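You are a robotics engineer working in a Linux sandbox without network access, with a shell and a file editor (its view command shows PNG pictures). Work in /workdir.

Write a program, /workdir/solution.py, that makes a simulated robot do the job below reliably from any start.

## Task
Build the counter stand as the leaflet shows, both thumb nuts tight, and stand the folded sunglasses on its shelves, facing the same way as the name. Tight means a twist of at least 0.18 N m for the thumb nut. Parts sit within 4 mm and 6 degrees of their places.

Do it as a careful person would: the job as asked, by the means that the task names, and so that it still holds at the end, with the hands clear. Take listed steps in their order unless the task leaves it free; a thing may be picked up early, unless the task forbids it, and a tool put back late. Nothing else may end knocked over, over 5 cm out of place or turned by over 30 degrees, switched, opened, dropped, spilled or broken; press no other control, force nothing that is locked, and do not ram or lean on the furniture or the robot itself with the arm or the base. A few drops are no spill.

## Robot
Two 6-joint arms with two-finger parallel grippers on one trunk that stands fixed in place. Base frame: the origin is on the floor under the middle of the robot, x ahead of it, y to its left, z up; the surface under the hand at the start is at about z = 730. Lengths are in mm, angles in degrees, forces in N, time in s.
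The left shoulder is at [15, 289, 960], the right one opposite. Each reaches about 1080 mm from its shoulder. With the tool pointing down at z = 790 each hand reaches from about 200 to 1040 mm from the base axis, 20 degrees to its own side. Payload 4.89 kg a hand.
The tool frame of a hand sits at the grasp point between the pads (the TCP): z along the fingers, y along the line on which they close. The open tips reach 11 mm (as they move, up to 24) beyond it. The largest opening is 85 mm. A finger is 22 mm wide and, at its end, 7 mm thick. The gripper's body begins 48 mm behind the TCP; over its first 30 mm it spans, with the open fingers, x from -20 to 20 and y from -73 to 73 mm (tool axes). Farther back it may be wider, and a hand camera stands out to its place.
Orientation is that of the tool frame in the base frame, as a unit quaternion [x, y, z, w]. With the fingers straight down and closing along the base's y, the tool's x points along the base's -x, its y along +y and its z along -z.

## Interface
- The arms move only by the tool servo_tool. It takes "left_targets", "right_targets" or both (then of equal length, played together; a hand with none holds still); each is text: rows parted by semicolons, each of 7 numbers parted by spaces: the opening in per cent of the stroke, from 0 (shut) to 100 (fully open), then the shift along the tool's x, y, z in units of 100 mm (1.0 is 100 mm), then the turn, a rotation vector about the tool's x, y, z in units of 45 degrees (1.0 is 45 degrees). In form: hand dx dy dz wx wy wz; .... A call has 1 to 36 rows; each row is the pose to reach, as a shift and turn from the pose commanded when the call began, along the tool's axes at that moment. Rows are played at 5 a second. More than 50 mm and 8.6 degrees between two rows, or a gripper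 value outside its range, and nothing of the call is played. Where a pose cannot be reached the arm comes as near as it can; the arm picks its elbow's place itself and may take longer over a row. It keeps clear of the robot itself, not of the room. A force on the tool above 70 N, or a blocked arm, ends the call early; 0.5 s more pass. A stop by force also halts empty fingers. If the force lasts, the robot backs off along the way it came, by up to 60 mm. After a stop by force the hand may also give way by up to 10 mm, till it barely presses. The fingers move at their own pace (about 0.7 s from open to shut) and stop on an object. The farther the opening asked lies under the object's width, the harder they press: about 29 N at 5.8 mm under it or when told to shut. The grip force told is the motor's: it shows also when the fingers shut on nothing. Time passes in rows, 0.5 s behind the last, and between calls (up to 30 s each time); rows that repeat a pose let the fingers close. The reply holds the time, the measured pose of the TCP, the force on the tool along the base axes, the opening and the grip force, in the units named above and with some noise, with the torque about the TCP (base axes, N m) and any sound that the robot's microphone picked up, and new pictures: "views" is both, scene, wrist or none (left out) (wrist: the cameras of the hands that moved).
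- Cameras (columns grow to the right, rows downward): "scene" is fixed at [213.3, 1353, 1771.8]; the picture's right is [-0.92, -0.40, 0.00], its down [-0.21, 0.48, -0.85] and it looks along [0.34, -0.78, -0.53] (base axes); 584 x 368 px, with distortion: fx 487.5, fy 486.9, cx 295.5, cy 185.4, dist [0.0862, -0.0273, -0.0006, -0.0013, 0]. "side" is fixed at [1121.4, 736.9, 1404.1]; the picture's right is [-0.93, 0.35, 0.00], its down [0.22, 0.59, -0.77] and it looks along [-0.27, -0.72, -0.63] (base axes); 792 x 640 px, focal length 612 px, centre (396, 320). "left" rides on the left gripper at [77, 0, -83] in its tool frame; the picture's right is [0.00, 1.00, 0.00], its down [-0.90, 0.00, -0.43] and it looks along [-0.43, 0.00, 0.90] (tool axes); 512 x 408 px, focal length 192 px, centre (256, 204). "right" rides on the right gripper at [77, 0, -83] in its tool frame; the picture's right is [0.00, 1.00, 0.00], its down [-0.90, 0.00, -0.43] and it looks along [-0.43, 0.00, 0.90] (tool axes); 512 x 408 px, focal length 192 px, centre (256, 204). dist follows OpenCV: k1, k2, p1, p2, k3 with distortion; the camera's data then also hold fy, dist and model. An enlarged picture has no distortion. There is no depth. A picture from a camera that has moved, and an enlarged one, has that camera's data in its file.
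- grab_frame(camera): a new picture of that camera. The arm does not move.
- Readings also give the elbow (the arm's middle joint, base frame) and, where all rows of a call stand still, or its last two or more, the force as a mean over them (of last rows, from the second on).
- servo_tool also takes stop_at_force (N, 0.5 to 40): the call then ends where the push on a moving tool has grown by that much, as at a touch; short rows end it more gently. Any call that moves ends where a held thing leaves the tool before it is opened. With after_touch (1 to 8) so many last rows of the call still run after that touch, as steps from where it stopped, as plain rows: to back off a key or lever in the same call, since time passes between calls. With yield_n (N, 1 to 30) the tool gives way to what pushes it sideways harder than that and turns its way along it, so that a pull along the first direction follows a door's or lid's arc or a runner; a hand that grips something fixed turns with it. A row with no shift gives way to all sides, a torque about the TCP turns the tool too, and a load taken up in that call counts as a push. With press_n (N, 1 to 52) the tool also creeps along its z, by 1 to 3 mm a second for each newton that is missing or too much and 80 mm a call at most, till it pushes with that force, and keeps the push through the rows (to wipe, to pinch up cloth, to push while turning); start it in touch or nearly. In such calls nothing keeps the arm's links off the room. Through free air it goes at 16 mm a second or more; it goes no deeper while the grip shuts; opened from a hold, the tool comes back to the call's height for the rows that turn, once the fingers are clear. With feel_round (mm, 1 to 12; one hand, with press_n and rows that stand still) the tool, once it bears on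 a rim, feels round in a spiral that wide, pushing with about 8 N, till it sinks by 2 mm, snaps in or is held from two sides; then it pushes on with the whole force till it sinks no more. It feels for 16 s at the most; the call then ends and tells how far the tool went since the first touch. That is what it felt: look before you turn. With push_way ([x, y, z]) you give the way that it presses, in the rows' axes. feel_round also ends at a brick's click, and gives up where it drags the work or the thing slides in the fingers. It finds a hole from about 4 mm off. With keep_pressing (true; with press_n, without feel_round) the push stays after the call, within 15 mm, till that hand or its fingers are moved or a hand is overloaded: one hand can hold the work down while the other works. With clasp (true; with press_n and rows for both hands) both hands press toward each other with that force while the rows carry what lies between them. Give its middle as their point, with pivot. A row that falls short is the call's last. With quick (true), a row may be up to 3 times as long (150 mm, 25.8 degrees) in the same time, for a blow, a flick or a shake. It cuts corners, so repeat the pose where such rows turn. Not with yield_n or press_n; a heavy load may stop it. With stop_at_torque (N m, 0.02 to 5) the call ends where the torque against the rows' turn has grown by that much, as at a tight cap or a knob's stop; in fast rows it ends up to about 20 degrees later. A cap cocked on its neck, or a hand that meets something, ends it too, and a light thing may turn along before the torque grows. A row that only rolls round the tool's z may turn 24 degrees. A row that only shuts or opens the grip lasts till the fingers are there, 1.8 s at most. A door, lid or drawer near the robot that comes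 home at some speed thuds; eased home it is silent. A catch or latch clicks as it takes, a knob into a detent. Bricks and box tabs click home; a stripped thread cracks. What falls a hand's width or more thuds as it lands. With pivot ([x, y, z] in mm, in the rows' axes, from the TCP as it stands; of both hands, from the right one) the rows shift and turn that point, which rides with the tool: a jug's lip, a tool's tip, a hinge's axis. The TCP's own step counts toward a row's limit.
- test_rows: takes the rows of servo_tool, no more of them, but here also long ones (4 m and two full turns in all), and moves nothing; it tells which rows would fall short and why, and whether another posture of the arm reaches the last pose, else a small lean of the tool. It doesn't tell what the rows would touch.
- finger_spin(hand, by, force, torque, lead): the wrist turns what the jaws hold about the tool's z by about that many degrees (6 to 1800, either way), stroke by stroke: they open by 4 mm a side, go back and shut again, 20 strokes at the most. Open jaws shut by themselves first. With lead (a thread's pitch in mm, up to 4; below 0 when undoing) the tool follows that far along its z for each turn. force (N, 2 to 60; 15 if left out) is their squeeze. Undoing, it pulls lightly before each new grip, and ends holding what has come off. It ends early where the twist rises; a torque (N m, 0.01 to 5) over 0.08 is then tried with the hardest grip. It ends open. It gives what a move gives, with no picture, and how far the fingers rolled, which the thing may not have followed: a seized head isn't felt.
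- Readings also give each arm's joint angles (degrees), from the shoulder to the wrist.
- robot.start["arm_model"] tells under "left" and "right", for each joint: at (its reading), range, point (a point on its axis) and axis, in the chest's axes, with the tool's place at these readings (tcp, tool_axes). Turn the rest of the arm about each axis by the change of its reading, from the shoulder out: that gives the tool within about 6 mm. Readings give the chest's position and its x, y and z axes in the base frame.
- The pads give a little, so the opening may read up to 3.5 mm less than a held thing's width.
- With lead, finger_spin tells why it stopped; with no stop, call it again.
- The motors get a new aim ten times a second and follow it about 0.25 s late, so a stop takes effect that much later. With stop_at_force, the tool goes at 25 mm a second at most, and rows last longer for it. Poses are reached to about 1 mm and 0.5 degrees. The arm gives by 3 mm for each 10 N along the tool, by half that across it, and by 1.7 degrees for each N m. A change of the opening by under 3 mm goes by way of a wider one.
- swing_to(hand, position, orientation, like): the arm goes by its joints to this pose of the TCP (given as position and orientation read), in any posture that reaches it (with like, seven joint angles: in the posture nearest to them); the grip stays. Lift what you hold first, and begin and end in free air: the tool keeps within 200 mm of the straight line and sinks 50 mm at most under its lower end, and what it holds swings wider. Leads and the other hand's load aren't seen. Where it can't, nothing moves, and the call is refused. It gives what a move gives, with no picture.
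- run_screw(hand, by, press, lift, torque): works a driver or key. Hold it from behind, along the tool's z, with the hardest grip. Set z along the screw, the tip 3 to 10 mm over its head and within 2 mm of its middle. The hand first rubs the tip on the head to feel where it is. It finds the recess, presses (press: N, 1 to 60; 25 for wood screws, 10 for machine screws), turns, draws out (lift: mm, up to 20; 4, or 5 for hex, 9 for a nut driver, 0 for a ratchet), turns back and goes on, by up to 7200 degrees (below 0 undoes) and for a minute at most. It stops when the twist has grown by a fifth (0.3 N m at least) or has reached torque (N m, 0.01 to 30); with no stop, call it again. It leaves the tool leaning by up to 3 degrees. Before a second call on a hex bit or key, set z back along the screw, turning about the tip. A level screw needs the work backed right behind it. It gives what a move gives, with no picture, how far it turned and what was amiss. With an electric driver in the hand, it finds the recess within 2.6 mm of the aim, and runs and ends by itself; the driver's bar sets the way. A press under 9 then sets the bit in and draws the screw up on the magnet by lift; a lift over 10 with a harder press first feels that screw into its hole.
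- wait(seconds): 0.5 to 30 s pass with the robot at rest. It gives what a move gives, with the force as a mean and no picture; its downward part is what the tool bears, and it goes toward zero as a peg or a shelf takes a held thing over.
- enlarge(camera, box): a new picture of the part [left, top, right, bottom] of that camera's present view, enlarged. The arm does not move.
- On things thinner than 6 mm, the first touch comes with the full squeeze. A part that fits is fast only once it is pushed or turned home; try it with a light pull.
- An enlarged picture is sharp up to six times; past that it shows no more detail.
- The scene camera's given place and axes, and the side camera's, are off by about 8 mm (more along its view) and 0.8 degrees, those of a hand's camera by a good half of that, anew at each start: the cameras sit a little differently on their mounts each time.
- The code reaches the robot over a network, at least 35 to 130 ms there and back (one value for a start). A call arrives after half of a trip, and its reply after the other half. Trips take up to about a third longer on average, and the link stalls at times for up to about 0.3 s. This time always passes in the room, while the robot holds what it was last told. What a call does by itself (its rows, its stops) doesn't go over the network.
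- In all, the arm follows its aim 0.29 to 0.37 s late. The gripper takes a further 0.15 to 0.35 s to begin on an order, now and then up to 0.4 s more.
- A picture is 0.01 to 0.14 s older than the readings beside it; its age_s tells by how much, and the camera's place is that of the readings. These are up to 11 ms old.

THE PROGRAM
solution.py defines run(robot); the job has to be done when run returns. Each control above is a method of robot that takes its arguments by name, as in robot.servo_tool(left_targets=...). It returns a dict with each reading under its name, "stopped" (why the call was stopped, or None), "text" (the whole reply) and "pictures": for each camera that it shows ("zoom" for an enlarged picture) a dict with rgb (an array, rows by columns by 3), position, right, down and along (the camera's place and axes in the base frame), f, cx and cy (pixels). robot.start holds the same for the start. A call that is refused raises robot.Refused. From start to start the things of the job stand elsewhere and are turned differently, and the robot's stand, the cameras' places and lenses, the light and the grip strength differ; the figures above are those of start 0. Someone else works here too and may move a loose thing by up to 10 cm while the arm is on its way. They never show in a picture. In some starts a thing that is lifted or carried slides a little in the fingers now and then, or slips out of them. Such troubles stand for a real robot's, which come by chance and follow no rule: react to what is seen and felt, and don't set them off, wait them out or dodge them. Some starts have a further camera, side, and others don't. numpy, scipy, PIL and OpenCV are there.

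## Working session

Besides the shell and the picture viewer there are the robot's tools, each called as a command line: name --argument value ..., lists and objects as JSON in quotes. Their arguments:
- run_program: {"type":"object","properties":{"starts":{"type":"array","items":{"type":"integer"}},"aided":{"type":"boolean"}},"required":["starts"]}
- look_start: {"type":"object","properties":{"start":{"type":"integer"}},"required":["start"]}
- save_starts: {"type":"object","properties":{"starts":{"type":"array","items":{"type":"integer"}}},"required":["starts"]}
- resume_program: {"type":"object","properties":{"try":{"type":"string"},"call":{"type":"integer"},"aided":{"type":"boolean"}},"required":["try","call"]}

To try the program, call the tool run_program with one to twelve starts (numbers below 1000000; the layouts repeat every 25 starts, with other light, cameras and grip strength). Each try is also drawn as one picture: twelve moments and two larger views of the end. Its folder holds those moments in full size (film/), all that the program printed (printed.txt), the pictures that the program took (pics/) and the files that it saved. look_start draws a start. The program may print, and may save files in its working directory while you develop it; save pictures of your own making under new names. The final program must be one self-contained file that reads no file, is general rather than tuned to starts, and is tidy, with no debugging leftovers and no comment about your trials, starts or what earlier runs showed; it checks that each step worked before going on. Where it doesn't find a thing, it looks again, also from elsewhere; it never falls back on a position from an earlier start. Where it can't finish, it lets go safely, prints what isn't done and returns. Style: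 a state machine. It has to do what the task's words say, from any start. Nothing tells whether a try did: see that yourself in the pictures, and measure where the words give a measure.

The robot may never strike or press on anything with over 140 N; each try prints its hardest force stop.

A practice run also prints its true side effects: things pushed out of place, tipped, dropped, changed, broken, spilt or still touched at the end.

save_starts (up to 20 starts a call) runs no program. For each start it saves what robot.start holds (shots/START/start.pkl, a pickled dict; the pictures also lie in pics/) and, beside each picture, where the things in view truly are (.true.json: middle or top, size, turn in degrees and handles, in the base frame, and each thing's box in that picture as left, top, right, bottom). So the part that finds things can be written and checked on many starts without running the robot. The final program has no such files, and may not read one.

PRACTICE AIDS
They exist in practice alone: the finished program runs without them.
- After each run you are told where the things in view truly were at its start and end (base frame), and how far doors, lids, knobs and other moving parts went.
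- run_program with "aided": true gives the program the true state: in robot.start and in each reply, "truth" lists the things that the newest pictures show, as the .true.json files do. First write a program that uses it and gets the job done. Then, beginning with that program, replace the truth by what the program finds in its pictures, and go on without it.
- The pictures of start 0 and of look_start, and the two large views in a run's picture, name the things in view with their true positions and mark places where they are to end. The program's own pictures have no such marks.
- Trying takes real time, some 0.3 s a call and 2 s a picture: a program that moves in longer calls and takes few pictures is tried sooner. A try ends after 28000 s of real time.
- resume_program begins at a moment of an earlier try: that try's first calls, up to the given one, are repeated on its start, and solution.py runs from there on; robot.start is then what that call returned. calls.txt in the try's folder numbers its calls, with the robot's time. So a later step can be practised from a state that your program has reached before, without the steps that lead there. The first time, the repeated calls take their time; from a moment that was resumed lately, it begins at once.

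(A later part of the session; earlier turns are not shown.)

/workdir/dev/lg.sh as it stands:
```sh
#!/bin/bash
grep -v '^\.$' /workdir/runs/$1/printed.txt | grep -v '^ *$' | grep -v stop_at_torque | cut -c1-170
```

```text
                                                                                                                                                                                                                                                                                                                                                                                                                                                                                                                                                                                                                                                                                                                                                                                                                                                                                                                                                                                                                                                                                                                                                                                                                                                                                                                                                                                                                                                                                                                                                                                                                                                                                                                                                                                                                                                                                                                                                                                                                                                                                                                                                                                                                                                               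                                                                                                                                                                                                                                 
t=1348 done 12/12 rss 207 cpu 183
1137 mount: the board has shifted in the hand
1137 recover board

start 218: the program ran to its end; ended at 1726 s after 808 calls; force stops 0; side effects: none; picture: runs/023_start218/film.png
truly, at the start (base frame, mm): concrete foot middle [865.0, -101.0, 748.0], turned -94.0 degrees; short maple post middle [816.0, 304.0, 787.0], turned -98.0 degrees; small shelf middle [1068.0, -219.0, 740.0], turned -5.0 degrees; sample sunglasses middle [681.0, 18.0, 752.0], turned -85.0 degrees; long maple post middle [803.0, 215.0, 814.0], turned -98.0 degrees; small shelf middle [759.0, -548.0, 740.0], turned -101.0 degrees; sample sunglasses middle [654.0, -237.0, 751.0], turned -80.0 degrees; grooved upright middle [890.0, 293.0, 825.0], turned -98.0 degrees; grooved upright middle [877.0, 204.0, 825.0], turned 82.0 degrees; mirror panel middle [961.0, 237.0, 801.0], turned -98.0 degrees; name board middle [1023.0, -403.0, 746.0], turned -127.0 degrees; thumb nut middle [731.0, -75.0, 738.0], turned 55.0 degrees; thumb nut middle [721.0, -304.0, 738.0], turned 9.0 degrees; white sample sunglasses right temple middle [669.0, -239.0, 756.0], turned to 87.6 degrees (shut 88.0, open 0.0); white sample sunglasses left temple middle [662.0, -232.0, 756.0], turned to 88.0 degrees (shut 88.0, open 0.0)
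truly, at the end (base frame, mm): concrete foot middle [865.0, -101.0, 748.0], turned -94.0 degrees; short maple post middle [864.0, -12.0, 789.0], turned -94.0 degrees; small shelf middle [829.0, -186.0, 873.0], turned -94.0 degrees; sample sunglasses middle [820.0, -10.0, 835.0], turned -93.0 degrees; long maple post middle [851.0, -188.0, 816.0], turned -94.0 degrees; small shelf middle [843.0, -11.0, 818.0], turned -94.0 degrees; sample sunglasses middle [810.0, -185.0, 889.0], turned -93.0 degrees; grooved upright middle [917.0, -42.0, 827.0], turned -94.0 degrees; grooved upright middle [909.0, -166.0, 827.0], turned 86.0 degrees; mirror panel middle [913.0, -104.0, 831.0], turned -94.0 degrees; name board middle [913.0, -104.0, 920.0], turned -94.0 degrees; thumb nut middle [849.0, -188.0, 891.0], turned 117.0 degrees; thumb nut middle [863.0, -12.0, 836.0], turned -72.0 degrees
truly, parts that move: white sample sunglasses right temple turns from 88 (shut) to 0 (open) degrees: 87.6 at the start, 87.6 to 88 on the way, 87.6 at the end; white sample sunglasses left temple turns from 88 (shut) to 0 (open) degrees: 88 at the start, 88 to 88 on the way, 88 at the end; orange sample sunglasses right temple turns from 88 (shut) to 0 (open) degrees: 87.6 at the start, 87.6 to 88 on the way, 87.6 at the end; orange sample sunglasses left temple turns from 88 (shut) to 0 (open) degrees: 88 at the start, 88 to 88 on the way, 88 at the end
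                                                                                                                                                                                                                                                                                                                                                                                                                                                                                                                                                                                                                                                                                                                                                                                                                                                                                                                                                                                                                                                                                                                                                                                                                                                                                                                                                                                                                                                                                                                                                                                                                                                                                                                                                                                                                                                          
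t=1726 done 12/12 rss 209 cpu 309
846 mount: the upright has slid in the hand
846 recover upright
862 mount: the left hand met something
862 recover upright
882 mount: the left hand met something
882 recover upright
882 put_back upright
889 put_back heard: thud
889 put_back: the upright slipped out of the hand
889 recover upright
895 search upright
1117 identify: it can't be made out which way round the upright is
1117 recover upright
1181 identify: it can't be made out which way round the upright is
1181 recover upright
1181 put_back upright
1312 hand_over: the left arm can't reach the pose
1312 recover upright
1316 hand_over: the left arm can't reach the pose
1316 recover upright
1345 put_back upright
```

```bash
cd /workdir; dev/lg.sh 023_start218 | awk '/ 8[0-3][0-9] (APPROACH|TAKE) upright/{f=1} /APPROACH mirror/{f=0} f' | grep -v 'measure foot\|measure block' | head -120 | cut -c1-165
```

```text
 824 APPROACH upright
     #85 measure upright q0.93 a0.37 s0.78 shift [ 0.7 -0.9 -0.9] [ 0.6  0.1 -0. ] | true [-1.3  0.4  0.9] yaw 1 tilt 0
 828 TAKE upright
     #86 measure upright q0.99 a0.36 s0.77 shift [ 0.3 -0.   0.8] [ 0.3 -0.1 -0.1] | true [-1.7  0.3  0.2] yaw 1 tilt 0
     clasp w 17.9 32.4 F [-0.3  1.   0.8]
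     plan upright left seat 0.8 spot (0, 0, 162) w 18 skew 0 lean 45 cpu 0
 841 MOUNT upright
mount: the upright has slid in the hand
 846 RECOVER upright
     plan upright left seat 1.2 spot (0, 0, 162) w 18 skew 0 lean 45 cpu 0
 846 MOUNT upright
     #87 measure upright q0.57 a0.03 s1.59 shift [ 2.2  0.1 -0.3] [0.  0.3 0.2] | true [  3.3  12.7 -25.6] yaw 0 tilt 7
     #88 measure upright q0.54 a0.07 s1.54 shift [ -9.   -0.  -11.2] [0.1 0.4 0. ] | true [  3.6  13.  -41.2] yaw 0 tilt 7
       > the force on the tool changed by as much as was  at [-0.6 -2.  55.3] -0 F [-0.7  0.3  2.7] tz 0.04 w 10.7 32.4 {'stop_at_force': 15}
mount: the left hand met something
 862 RECOVER upright
     plan upright left seat 1.7 spot (0, 0, 162) w 18 skew 0 lean 45 cpu 0
 867 MOUNT upright
     #90 measure upright q0.57 a0.05 s1.63 shift [6.1 0.1 3.9] [0.  2.2 0.1] | true [  2.2  15.5 -19.6] yaw -0 tilt 8
     #91 measure upright q0.57 a0.06 s1.63 shift [7.8 0.2 5.4] [-0.1  2.2  0.2] | true [  2.2  15.2 -17.3] yaw -0 tilt 8
       > the force on the tool changed by as much as was  at [-1.8 -3.2 54.9] 0 F [-0.9 -0.7  3. ] tz 0.01 w 9.9 32.8 {'stop_at_force': 15}
mount: the left hand met something
 882 RECOVER upright
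 882 PUT_BACK upright
       > the held thing left the tool; the commanded pose heard: thud  F [0.8 0.1 0.2] tz -0.05 w 0.0 25.1 {}
put_back: the upright slipped out of the hand
 889 RECOVER upright
 895 SEARCH upright
     #95 measure upright q0.14 a-0.54 s1.36 shift [ 0.7 -0.8  0.2] [-0.2 -0.  -0.1] | true [  7.8 123.3  -0.3] yaw -180 tilt 0
     #96 find upright q0.90 a0.77 s1.39 at [895.4 -61.6 787.2] up [-1.   0.  -0.3] | true [-0.4 -0.3  1.1] yaw -87 tilt 74
     #97 measure upright q0.90 a0.75 s3.07 shift [ 0.4  0.2 -0. ] [-0.   0.   0.1] | true [-0.8 -0.5  1.1] yaw -87 tilt 74
     #98 find upright q0.96 a0.78 s3.03 at [895.3 -61.6 787.7] up [-0.   1.  -0.3] | true [-0.3 -0.2  0.3] yaw -0 tilt 74
     plan upright right hand over 5.6 spot (0, 0, 105) w 18 skew 22 lean 120 cpu 3
 965 APPROACH upright
     #99 measure upright q0.97 a0.74 s0.89 shift [ 0.  -0.2  0. ] [-0.  -0.   0.1] | true [-0.4  0.1  0.3] yaw -0 tilt 74
1001 TAKE upright
     #100 measure upright q0.95 a0.69 s0.74 shift [-0.3  0.4 -0. ] [-0.  -0.  -0.2] | true [-0.  -0.3  0.3] yaw -0 tilt 74
     clasp w 18.4 33.0 F [ 1.1 -0.4  2.4]
     plan upright right hand over 2.9 spot (0, 0, 105) w 18 skew 0 lean 120 cpu 0
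1013 HAND_OVER upright
     #101 measure upright q0.95 a0.74 s1.21 shift [-1.1 -0.2 -2.4] [-0.2  1.5 -0.1] | true [ 0.1 -0.1 -0.2] yaw -0 tilt 88
     #102 measure upright q0.94 a0.74 s1.21 shift [-1.1 -0.2 -2.5] [-0.2  1.5 -0.1] | true [ 0.1 -0.1 -0.3] yaw -0 tilt 88
     clasp w 17.9 32.9 F [-0.9 -0.3  0.8]
     plan upright left seat 0.8 spot (0, 0, 162) w 18 skew 0 lean 45 cpu 0
1045 MOUNT upright
     #103 measure upright q0.88 a0.64 s1.32 shift [ 0.2 -0.   0. ] [ 0.1 -0.1  0. ] | true [-0.1  0.3 -0.4] yaw 1 tilt 180
     #104 measure upright q0.88 a0.64 s1.32 shift [ 0.2 -0.   0. ] [ 0.1 -0.1  0. ] | true [-0.1  0.3 -0.4] yaw 1 tilt 180
1057 IDENTIFY upright
     #105 measure upright q0.90 a0.67 s1.34 shift [-0.2  0.1  0.2] [ 0.2 -0.2 -0.2] | true [ 0.2  0.4 -0. ] yaw 0 tilt 180
     #106 measure upright q0.90 a0.67 s1.34 shift [-0.2  0.1  0.2] [ 0.2 -0.2 -0.2] | true [ 0.2  0.4 -0. ] yaw 0 tilt 180
     markings 0.00
     markings 0.00
     markings -1.67
     markings 0.00
     markings 0.00
     markings 0.00
     markings -3.38
     markings 0.00
     #107 measure upright q0.91 a0.76 s1.33 shift [ 0.5 -0.  -0.4] [0.  0.2 0.3] | true [-0.1  0.1 -0.7] yaw 1 tilt 180
     #108 measure upright q0.91 a0.76 s1.33 shift [ 0.5 -0.  -0.4] [0.  0.2 0.3] | true [-0.1  0.1 -0.7] yaw 1 tilt 180
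     markings 0.00
     markings -0.68
     markings -1.66
     markings 0.00
     markings 0.00
     markings 0.00
     markings -3.16
     markings -1.07
     #109 measure upright q0.89 a0.68 s1.33 shift [-0.5  0.   0.5] [ 0.1 -0.2 -0.2] | true [0.2 0.2 0. ] yaw 0 tilt 180
     #110 measure upright q0.89 a0.68 s1.33 shift [-0.5  0.   0.5] [ 0.2 -0.2 -0.2] | true [0.2 0.1 0. ] yaw 0 tilt 180
     markings 0.00
     markings 0.00
     markings -1.69
     markings 0.00
     markings 0.00
     markings 0.00
     markings -3.57
     markings 0.00
     #111 measure upright q0.94 a0.66 s1.33 shift [0.1 0.  0.3] [ 0.1  0.1 -0.2] | true [-0.2  0.4  0.1] yaw 0 tilt 180
     #112 measure upright q0.93 a0.66 s1.33 shift [0.1 0.  0.3] [ 0.1  0.1 -0.2] | true [-0.2  0.4  0.1] yaw 0 tilt 180
     markings 0.00
     markings 0.00
     markings -1.73
     markings 0.00
     markings 0.00
     markings 0.00
     markings -3.33
     markings 0.00
identify: it can't be made out which way round the upright is
1117 RECOVER upright
     plan upright left seat 1.3 spot (0, 0, 162) w 18 skew 0 lean 45 cpu 0
1117 MOUNT upright
     #113 measure upright q0.85 a0.64 s1.33 shift [ 0.  -0.  -0.5] [-0.  -0.   0.2] | true [ 0.2 -0.6 -0.9] yaw -1 tilt 180
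     #114 measure upright q0.85 a0.64 s1.33 shift [ 0.1 -0.  -0.5] [-0.  -0.   0.2] | true [ 0.2 -0.6 -0.9] yaw -1 tilt 180
1129 IDENTIFY upright
     #115 measure upright q0.90 a0.66 s1.35 shift [-0.2  0.1  0.2] [ 0.   0.1 -0.2] | true [ 0.2 -0.3  0.4] yaw -1 tilt 180
     #116 measure upright q0.90 a0.66 s1.35 shift [-0.2  0.1  0.2] [ 0.   0.1 -0.2] | true [ 0.2 -0.3  0.4] yaw -1 tilt 180
     markings 0.00
     markings 0.00
     markings -1.61
     markings 0.00
     markings 0.00
     markings 0.00
     markings -3.28
     markings 0.00
     #117 measure upright q0.90 a0.76 s1.33 shift [-0.1 -0.1  0.2] [-0.   0.1  0.3] | true [ 0.  -0.6 -0.4] yaw -1 tilt 180
     #118 measure upright q0.90 a0.76 s1.33 shift [-0.1 -0.1  0.2] [-0.   0.1  0.3] | true [ 0.  -0.6 -0.4] yaw -1 tilt 180
     markings 0.00
     markings 0.00
     markings -1.84
     markings 0.00
     markings 0.00
     markings 0.00
     markings -3.28
     markings 0.00
     #119 measure upright q0.90 a0.76 s1.30 shift [-0.1 -0.1  0.1] [ 0.  -0.   0.2] | true [-0.  -0.9 -0.2] yaw -0 tilt 180
     #120 measure upright q0.90 a0.76 s1.30 shift [-0.1 -0.1  0.1] [ 0.  -0.   0.2] | true [-0.  -0.9 -0.2] yaw -0 tilt 180
     markings 0.00
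     markings 0.00
     markings -1.80
```

```bash
cd /workdir && dev/lg.sh 023_start218 | awk '/1181 RECOVER/{f=1} /APPROACH mirror/{f=0} f' | grep -v 'measure foot\|measure block\|markings' | head -60 | cut -c1-150; echo; dev/lg.sh 023_start211 | awk '/APPROACH mirror/{f=1} /board/{f=0} f' | head -30 | cut -c1-150
```

```text
1181 RECOVER upright
1181 PUT_BACK upright
     #123 measure upright q0.92 a0.76 s1.44 shift [-0.5 -0.1 -0.4] [-0.1  0.1  0.1] | true [ 0.1  0.6 -0. ] yaw 0 tilt 180
     #124 measure upright q0.92 a0.76 s1.44 shift [-0.5 -0.1 -0.4] [-0.1  0.1  0.1] | true [ 0.1  0.6 -0. ] yaw 0 tilt 180
       > the force on the tool changed by as much as was   F [-0.1  0.4  0.7] tz -0.02 w 17.9 32.8 {'stop_at_force': 2.5}
     plan upright left hand over 2.7 spot (0, 0, 90) w 18 skew 0 lean 45 cpu 4
1217 APPROACH upright
     #125 measure upright q0.93 a0.56 s0.93 shift [ 1.9 -1.6  0. ] [0. 0. 0.] | true [0.1 0.6 0. ] yaw 1 tilt 180
1228 TAKE upright
     #126 measure upright q0.93 a0.52 s0.79 shift [ 0.  -0.2  0. ] [0. 0. 0.] | true [0.  0.8 0. ] yaw 1 tilt 180
     clasp w 18.1 32.9 F [ 0.2  0.5 -0.1]
     plan upright left hand over 2.3 spot (0, 0, 90) w 18 skew 0 lean 45 cpu 1
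1240 HAND_OVER upright
     #127 measure upright q0.91 a0.73 s1.35 shift [ 0.1  0.  -1. ] [-0.4 -0.2  0.4] | true [ 0.3 -0.1  0.1] yaw 0 tilt 180
     #128 measure upright q0.91 a0.73 s1.35 shift [ 0.1  0.  -1. ] [-0.4 -0.2  0.4] | true [ 0.3 -0.1  0.1] yaw 0 tilt 180
     clasp w 18.1 32.6 F [-0.5 -1.1 -0.7]
     plan upright right seat 0.1 spot (0, 0, 162) w 18 skew 0 lean 15 cpu 1
1269 MOUNT upright
     #129 measure upright q0.95 a0.75 s1.58 shift [ 0.7 -0.   0.2] [-0.3 -0.2 -0.2] | true [ 0.1 -0.2 -0.3] yaw -0 tilt 180
     #130 measure upright q0.95 a0.75 s1.58 shift [ 0.7 -0.   0.2] [-0.3 -0.2 -0.2] | true [ 0.1 -0.2 -0.3] yaw -0 tilt 180
1281 IDENTIFY upright
     #131 measure upright q0.98 a0.77 s1.65 shift [-0.4  0.  -0.1] [ 0.   0.1 -0.1] | true [-0.2 -0.2 -0.5] yaw -0 tilt 180
     #132 measure upright q0.98 a0.77 s1.65 shift [-0.4  0.  -0.1] [ 0.   0.1 -0.1] | true [-0.2 -0.2 -0.6] yaw -0 tilt 180
     plan upright right hand over 7.0 spot (0, 0, 162) w 18 skew 0 lean 165 cpu 2
1300 HAND_OVER upright
hand_over: the left arm can't reach the pose
1312 RECOVER upright
     plan upright right hand over 7.0 spot (0, 0, 162) w 18 skew 0 lean 165 cpu 2
1312 HAND_OVER upright
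hand_over: the left arm can't reach the pose
1316 RECOVER upright
     plan upright right hand over 7.0 spot (0, 0, 162) w 18 skew 0 lean 165 cpu 2
1316 HAND_OVER upright
     #133 measure upright q0.95 a0.56 s1.31 shift [ 0.7  0.1 -0. ] [ 0.  -0.2  0. ] | true [-0.6  0.2 -0.6] yaw 0 tilt 90
     #134 measure upright q0.95 a0.56 s1.30 shift [ 0.7  0.1 -0. ] [ 0.  -0.2  0. ] | true [-0.6  0.2 -0.6] yaw 0 tilt 90
     clasp w 18.0 33.2 F [1.8 0.2 0.2]
1345 PUT_BACK upright
     #135 measure upright q0.97 a0.59 s1.64 shift [-0.2 -0.1 -0.1] [-0.   0.4  0.1] | true [ 0.2 -0.8  0. ] yaw -0 tilt 0
     #136 measure upright q0.98 a0.59 s1.64 shift [-0.2 -0.1 -0.1] [-0.   0.5  0.1] | true [ 0.2 -0.8  0. ] yaw -0 tilt 0
       > the force on the tool changed by as much as was   F [0.6 0.4 0.5] tz 0.01 w 18.0 32.8 {'stop_at_force': 2.5}
     plan upright right seat 1.0 spot (0, 0, 162) w 18 skew 0 lean 45 cpu 0
1375 APPROACH upright
     #137 measure upright q0.97 a0.64 s0.87 shift [0.3 0.  0. ] [0.  0.  0.2] | true [-0.3 -0.   0. ] yaw -0 tilt 0
1387 TAKE upright
     #138 measure upright q0.96 a0.65 s0.87 shift [ 0.1 -0.2  0. ] [0. 0. 0.] | true [-0.4  0.2  0. ] yaw -0 tilt 0
     clasp w 18.0 33.3 F [ 0.9 -0.4  1.2]
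     plan upright right seat 0.4 spot (0, 0, 162) w 18 skew 0 lean 45 cpu 0
1401 MOUNT upright
     #139 measure upright q0.87 a0.66 s1.36 shift [ 2.4 -0.1  1.2] [-0.1 -0.7  0.1] | true [ 0.6  0.4 -0.2] yaw 0 tilt 0
     #140 measure upright q0.86 a0.66 s1.36 shift [ 2.5 -0.1  1.3] [-0.1 -0.8  0.1] | true [ 0.6  0.3 -0.1] yaw 0 tilt 0
       > the force on the tool changed by as much as was  at [-0.3  0.3  0.9] 0 F [1.2 1.  1.2] tz -0.01 w 18.0 32.8 {'stop_at_force': 5}
1425 RELEASE upright
     #142 measure upright q0.98 a0.70 s1.21 shift [ 0.4  0.5 -0.2] [ 0.1 -0.   2.5] | true [-0.2 -0.4  0.2] yaw -2 tilt 0
     plan mirror left hand over 10.3 spot (-32, 0, 124) w 4 skew 6 lean 5 cpu 5

 926 APPROACH mirror
     #93 measure mirror q0.73 a0.09 s0.76 shift [ 0.  -0.3  0.1] [-0.2  0.2  0.2] | true [ 0.6 -0.4 -0.1] yaw -1 tilt 3
the mirror is not where it was expected
 936 SEARCH mirror
     #94 measure foot q0.91 a0.41 s0.31 shift [0.1 0.1 0. ] [ 0.  0. -0.] | true [0.3 0.1 0.1] yaw 0 tilt 0
     #95 measure block q0.74 a0.84 s2.17 shift [ 0.4 -0.2  0. ] [0. 0. 0.] | true [-0.6  0.2  0. ] yaw -0 tilt 0
     #96 measure mirror q0.91 a0.68 s1.41 shift [-0.  -0.2  1. ] [-1.9  0.1  0.1] | true [-1. -0. -1.] yaw -0 tilt 3
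     #97 find mirror q0.81 a0.47 s0.55 at [1053.   353.5  732. ] up [0. 1. 0.] | true [-227.8 -121.5   69. ] yaw 74 tilt 3
     #98 measure mirror q0.97 a0.66 s2.71 shift [-0.2 -1.6 -0.8] [-1.  -0.  -0.1] | true [-0.3 -0.4 -0.2] yaw -0 tilt 3
     #99 find mirror q0.29 a0.09 s1.97 at [905.8 298.9 732. ] up [0. 1. 0.] | true [-18.9 -18.2  69. ] yaw -0 tilt 3
     plan mirror left seat 0.4 spot (0, 0, 116) w 4 skew 0 lean 30 cpu 0
1005 APPROACH mirror
     #100 measure mirror q0.97 a0.61 s0.87 shift [ 0.  -0.2  0.2] [-0.1 -0.   0.1] | true [-0.2 -0.4 -0.4] yaw -0 tilt 3
1040 TAKE mirror
     #101 measure mirror q0.97 a0.56 s0.60 shift [-0.  -0.2  0.1] [-0.1 -0.1 -0.2] | true [-0.2 -0.6 -0.5] yaw -0 tilt 3
     clasp w 4.0 34.6 F [ 0.4  0.8 -0.3]
     plan mirror left seat 0.3 spot (0, 0, 116) w 4 skew 0 lean 30 cpu 0
1052 MOUNT mirror
     #102 measure mirror q0.81 a0.30 s1.66 shift [ 0.7  0.2 -0.7] [-0.1 -0.5 -0.1] | true [ 0.3 -1.1 -0.5] yaw -0 tilt 0
     #103 measure mirror q0.81 a0.30 s1.66 shift [ 0.7  0.2 -0.7] [-0.1 -0.5 -0.1] | true [ 0.3 -1.1 -0.5] yaw -0 tilt 0
     #104 measure upright q0.93 a0.54 s0.55 shift [ 0.  0. -0.] [-0.2  0.1  0.7] | true [-0.3  0.2  0.1] yaw -0 tilt 0
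     #105 measure upright q0.87 a0.79 s0.45 shift [-0.   0.2  0.2] [-0.1 -0.2  0.2] | true [-0.2  0.5 -0.1] yaw 0 tilt 0
       > the force on the tool changed by as much as was  at [-0.3  1.   0.7] -0 F [ 0.3 -0.5  0.4] tz 0.0 w 4.0 34.5 {'stop_at_force': 5}
1080 RELEASE mirror
     #106 measure mirror q0.95 a0.49 s0.76 shift [-0.  -0.3  0.5] [-0.2 -0.1 -0.3] | true [ 0.9 -1.5 -0.4] yaw -0 tilt 0
```

```bash
cd /workdir; ls; wc -l src/*; cat build.sh
```

```text
build.sh
dev
pics
runs
shots
solution.py
src
start0
summ.py
summ.txt
   153 src/a_geometry.py
   120 src/b_arm.py
   360 src/c_parts.py
   608 src/d_vision.py
   355 src/e_plan.py
   267 src/f_cell.py
   378 src/g_job.py
  2241 total
#!/bin/bash
# usage: build.sh [extra files appended] -> /workdir/solution.py
cd /workdir; cat src/[a-z]_*.py "$@" > solution.py
```

```bash
cd /workdir; cat src/f_cell.py
```

```text
# ---------------------------------------------------------------------------- the robot in its cell

STRAIGHT_DOWN = about(Y, 180)
FIRM_HOLD_DOUBT = np.array([4, 0.5, 3, 0.4, 5, 0.4])
SOFT_HOLD_DOUBT = np.array([4, 1, 3, 1.2, 5, 1.2])
JAMMED_HOLD_DOUBT = np.array([12, 3, 9, 10, 15, 10])
HONEYCOMB = frame(sorted(((1.7 * i + 0.85 * j, 1.47 * j, 0) for i, j in itertools.product(range(-2, 3), repeat=2)
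                          if abs(i + j) < 3), key=length))


class Cell(Scene):
    """The robot among the things, and its basic moves. `setbacks` are the plans that failed in the present step."""

    def __init__(self, robot):
        super().__init__()
        self.robot = robot
        self.arms = [Arm("left", robot.start), Arm("right", robot.start)]
        self.at_rest = True
        self.setbacks = []

    def other(self, arm):
        return self.arms[arm is self.arms[0]]

    def obstacles(self, *without):
        room = [box((self.table_front - 10, 1600), 1200, (0, self.table)), TRUNK]
        return np.concatenate([room] + [thing.hull for thing in self.things if thing not in without])

    def free_spots(self, thing, count=120):
        """Poses on the table at which the thing can be put down with room round it."""
        grid = [(x, y, self.table) for x in range(520, 900, 30) for y in range(-560, 560, 30)
                if self.inland((x, y)) > 40]
        poses = frame(grid)[:, None] @ about(Z, np.arange(0, 360, 20)) @ frame(-thing.shape.middle * (1, 1, 0))
        poses = poses.reshape(-1, 4, 4)
        bounds = box(*zip(thing.shape.corners.min(0), thing.shape.corners.max(0)))
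        room = clearance(poses[:, None] @ bounds, self.obstacles(thing)[2:], 70)
        mixing = np.random.default_rng(0).uniform(0, 20, len(poses))
        order = np.argsort(0.05 * np.abs(poses[:, 0, 3] - 740) + mixing - room)
        return poses[order[room[order] > 20][:count]]

    def call(self, control, **arguments):
        reply = getattr(self.robot, control)(**arguments)
        self.at_rest, widths = control != "servo_tool", [arm.width for arm in self.arms]
        for arm in self.arms:
            if f"{arm.name}_position" in reply:
                arm.read(reply)
        for arm, width in zip(self.arms, widths):
            if arm.load:
                arm.load.pose = arm.tool @ inv(arm.hold)
                if not arm.holding:
                    raise Trouble(f"the {arm.load.name} slipped out of the hand")
                if abs(arm.width - width) > 4:
                    arm.follow_slide()
                    raise Trouble(f"the {arm.load.name} has slid in the hand")
        return reply

    def play(self, arm, tools, opening=None, **options):
        """Plays tool frames as rows. Tells why the arm stopped early, if it did."""
        if opening is not None:
            arm.opening = opening
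        while len(tools):
            steps = inv(arm.command) @ tools
            wide = np.nonzero(length(turn_of(steps)) > 160)[0]
            count = min([36, len(tools), *wide[:1]])
            rows = np.column_stack([np.full(count, arm.opening / STROKE * 100),
                                    place_of(steps[:count]) / 100, turn_of(steps[:count]) / 45])
            text = "; ".join(" ".join(f"{value:.6f}" for value in row) for row in rows)
            stopped = self.call("servo_tool", **{f"{arm.name}_targets": text}, **options)["stopped"]
            if stopped or "press_n" in options:
                arm.command = arm.tool
                return stopped
            arm.command, tools = tools[count - 1], tools[count:]
        return None

    def glide(self, arm, tool, step=25.0, **options):
        """A straight move."""
        distance, angle = apart(arm.command, tool)
        count = int(max(distance / step, angle / 6)) + 1
        return self.play(arm, blend(arm.command, tool, np.arange(1, count + 1) / count), **options)

    def press(self, arm, tools, force):
        """Plays tool frames while pushing straight down."""
        self.play(arm, tools, press_n=force, push_way=(-arm.command[2, :3]).tolist())

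    def set_fingers(self, arm, opening):
        self.play(arm, arm.command[None], opening)

    def settle(self, arm, tool, within=0.4, tries=4):
        """Goes to a tool frame close by in free air, and trims the pose till it reads right."""
        for _ in range(tries):
            arm.command = blend(arm.command, arm.tool, 0.7)
            if self.glide(arm, tool, 12, stop_at_force=15):
                raise Trouble(f"the {arm.name} hand met something")
            if close(arm.tool, tool, within, 0.7 * within):
                break

    def travel(self, arm, tool, opening=None):
        """Takes the arm, and what it holds, through free air to a tool frame."""
        if not close(arm.tool, arm.command, 3, 0.8):
            arm.command = arm.tool
        (start, goal), (_, margin) = arm.solve(np.array([arm.command, tool]))
        if margin < -3:
            raise NoWay(f"the {arm.name} arm can't reach the pose")
        hand = [hand_boxes(round(arm.width))]
        if arm.load:
            hand.append(inv(arm.hold) @ arm.load.shape.hull)
        if opening is not None and abs(opening - arm.width) > 1:
            hand.append(hand_boxes(opening))
        obstacles = np.concatenate([self.obstacles(arm.load), grown(self.other(arm).body(), 5)])
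        path, room = route(arm, start, goal, np.concatenate(hand), obstacles, self.table, self.table_front + 140)
        tools = arm.links(path)[0]
        distance, angle = apart(tools[:-1], tools[1:])
        if arm.load:
            room = np.minimum(room, length(place_of(tools) - place_of(tool)) / 4)
        pace = np.clip(np.minimum(room[:-1], room[1:]) / 30, 0.3, 1)
        effort = np.r_[0, np.cumsum(np.maximum(distance / 46, angle / 8) / pace + 1e-6)]
        marks = np.linspace(0, effort[-1], int(effort[-1]) + 2)[int(close(tools[0], arm.command, 1, 0.2)):]
        rows = arm.links(np.column_stack([np.interp(marks, effort, joint) for joint in path.T]))[0]
        stopped = self.play(arm, np.concatenate([rows, [tool]]), opening)
        if not stopped and not close(arm.tool, tool, 6, 3):
            self.call("wait", seconds=1)
        missed = apart(arm.tool, tool)[0]
        arm.command = blend(arm.command, arm.tool, 0.6 if missed < 6 else 1)
        if stopped or missed > 12:
            raise Trouble(f"the {arm.name} arm did not arrive")

    def park(self, *arms):
        for arm in arms:
            home = frame((arm.base[0] + 380, arm.base[1] + 60 * arm.side, self.table + 330)) @ STRAIGHT_DOWN
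            if not arm.load and not close(arm.tool, home, 20, 10):
                self.travel(arm, home, STROKE)

    def look(self, arm, points, margin=0.12):
        """A picture of the arm's camera, enlarged to what it takes to show the points."""
        if not self.at_rest:
            self.call("wait", seconds=0.5)
        local = carry(inv(arm.tool @ CAMERA_MOUNT), points)
        pixels = np.clip(FOCAL * local[:, :2] / np.maximum(local[:, 2:], 1) + FRAME_SIZE / 2, 0, FRAME_SIZE)
        share = np.clip((np.ptp(pixels, axis=0) / FRAME_SIZE).max() * (1 + 2 * margin), 1 / 6, 1)
        half = FRAME_SIZE * share / 2
        middle = np.clip((pixels.min(0) + pixels.max(0)) / 2, half, FRAME_SIZE - half)
        reply = self.call("enlarge", camera=arm.name, box=[round(v) for v in (*(middle - half), *(middle + half))])
        screens = np.concatenate([arm.body()[6:-3], self.other(arm).body()])
        return Picture(reply["pictures"]["zoom"], arm, screens)

    def observe(self, arm, points, slants, distances, prefer=None, avoid=()):
        """Takes the arm's empty hand to where its camera sees the points. Tells whether it got there."""
        obstacles = np.concatenate([self.obstacles(), self.other(arm).body(), *avoid])
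        screens = np.concatenate([self.other(arm).body(), self.solids()])
        for tool in viewpoints(arm, points.mean(0), points, obstacles, screens, slants, distances, prefer)[:40:8]:
            try:
                self.travel(arm, tool, STROKE)
                return True
            except NoWay:
                continue
        return False

    def view(self, points, slants, distances, prefer=None):
        """Pictures of the points from each free hand that can get a view of them."""
        pictures = []
        for arm in self.arms:
            if not arm.load and self.observe(arm, points, slants, distances, prefer):
                pictures.append(self.look(arm, points))
                self.park(arm)
        return pictures

    def sweep(self, aside):
        """Pictures of the whole table, from places that lie `aside` of the usual ones."""
        pictures = []
        for arm, lanes in zip(self.arms, ((330, 60), (-480, -200))):
            for y, (x, pitch) in itertools.product(() if arm.load else lanes, ((700, 26), (760, 53))):
                camera = frame((x - abs(aside) / 2, y + aside, self.table + 470)) @ about(Y, 180 - pitch) @ about(Z, 90)
                try:
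                    self.travel(arm, camera @ inv(CAMERA_MOUNT), STROKE)
                except NoWay:
                    continue
                pictures.append(self.look(arm, carry(camera, np.array([(-72, -97, 100), (72, 17, 100)])), 0))
            self.park(arm)
        return pictures

    def close_in(self, arm, tool):
        """Brings the open fingers round a thing."""
        self.settle(arm, tool @ along(Z, -STAND_OFF), 1.5, 1)
        self.settle(arm, tool @ along(Z, -26), 0.7, 3)
        if self.glide(arm, tool, stop_at_force=8) and not close(arm.tool, tool, 3, 3):
            raise Trouble(f"the {arm.name} hand met something")

    def clasp(self, arm, thing, grip):
        """Shuts the fingers on a thing; on sunglasses only lightly."""
        for opening in np.arange(grip.width - 2, 5, -3.1) if "glasses" in thing.name else [0]:
            self.set_fingers(arm, opening)
            if arm.squeeze > 7:
                break
        if not arm.holding or abs(arm.width - grip.width) > 6:
            raise Trouble(f"the fingers did not find the {thing.name}")
        miss = place_of(inv(thing.pose @ grip.taken().tool) @ arm.tool) * (1, 0, 1)
        arm.load, arm.grip, arm.hold = thing, replace(grip, skew=frame()), grip.tool @ frame(miss)

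    def let_go(self, arm):
        arm.load = None
        self.set_fingers(arm, arm.grip.opening(releasing=True))
        self.glide(arm, arm.command @ along(Z, -STAND_OFF), 20)

    def measure_hold(self, arm, pictures):
        """Measures how the held thing sits between the fingers."""
        thing, tool = arm.load, next(picture.tool for picture in pictures if picture.arm is arm)
        shape, soft = HELD_MIRROR if thing.shape is MIRROR else thing.shape, "glasses" in thing.name
        usual, jammed = SOFT_HOLD_DOUBT if soft else FIRM_HOLD_DOUBT, arm.width > arm.grip.width + 1.2 and not soft
        fits = [self.measure(Guess(shape, tool @ inv(arm.hold), tool @ along(Z, 8), doubt), pictures, thing)
                for doubt in (usual, JAMMED_HOLD_DOUBT if jammed else usual * (3, 1, 3, 1, 3, 1))]
        fit = fits[1] if fits[1].agreement > fits[0].agreement + 0.05 else fits[0]
        if fit.agreement > 0.05:
            arm.hold = inv(fit.pose) @ tool
            thing.pose = arm.tool @ inv(arm.hold)

    def hover(self, arm, pose, entry, spot):
        """Holds the load over a pose that it is to enter, and looks at it and at the spot with both cameras."""
        thing, observer = arm.load, self.other(arm)
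        self.travel(arm, along(Z, entry + HOVER) @ pose @ arm.hold)
        points = np.concatenate([thing.corners, spot + 14 * CUBE])
        ways = pose @ arm.hold @ along(Z, [0, -STAND_OFF])
        room = arm.boxes(arm.solve(ways)[0], hand_boxes(arm.grip.opening()))
        across = 0.65 if thing.shape is NUT else 1
        self.observe(observer, points, (62, 50, 75), 200 + thing.shape.radius + np.array([0, 90, 200]),
                     lambda rays, _: 2 * np.abs(across - np.abs(unit(rays * (1, 1, 0)) @ arm.tool[:3, 1])), room)
        pictures = [self.look(hand, points) for hand in self.arms]
        self.measure_hold(arm, pictures)
        return pictures

    def lower(self, arm, mouth, seat, entry, slack, force):
        """Lowers the load along the mouth's axis, and on to its seat. Tells whether it came within `slack` of that."""
        def height():
            return arm.load.pose[2, 3] - seat[2, 3]

        self.settle(arm, along(Z, entry + 4) @ mouth @ arm.hold)
        stopped = self.glide(arm, along(Z, max(entry - 16, -7)) @ mouth @ arm.hold, 2, stop_at_force=force)
        if not stopped and entry > 9:
            self.glide(arm, along(Z, -7) @ seat @ arm.hold, 4, stop_at_force=force)
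        before = np.inf
        while slack < height() < before - 3:
            before = height()
            self.press(arm, np.array([arm.command] * 6), force + 3)
        if height() <= slack:
            return True
        self.glide(arm, along(Z, entry + 5 - height()) @ arm.command, 12)
        return False

    def insert(self, arm, mouth, seat, entry, slack):
        """Lowers the load into its seat. Where it catches on the rim, it is lifted and tried a little aside."""
        if not any(self.lower(arm, aside @ mouth, seat, entry, slack, 5) for aside in HONEYCOMB):
            raise Trouble(f"the {arm.load.name} does not go into its place")

    def lay(self, arm, pose, slack):
        """Lowers the load till it stands on what is under it, a little to the front or back if it catches."""
        if not any(self.lower(arm, place, place, 6, slack, 2.5) for place in pose @ along(Y, [0, -1.3, -2.6, 1.5])):
            raise Trouble(f"the {arm.load.name} does not go down to its place")

    def set_down(self, arm, pose, entry=0):
        self.park(self.other(arm))
        self.hover(arm, pose, entry, place_of(pose))
        if entry:
            self.insert(arm, pose, pose, entry, 7)
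        else:
            self.lay(arm, pose, 7)
        self.let_go(arm)
        self.park(self.other(arm))
```

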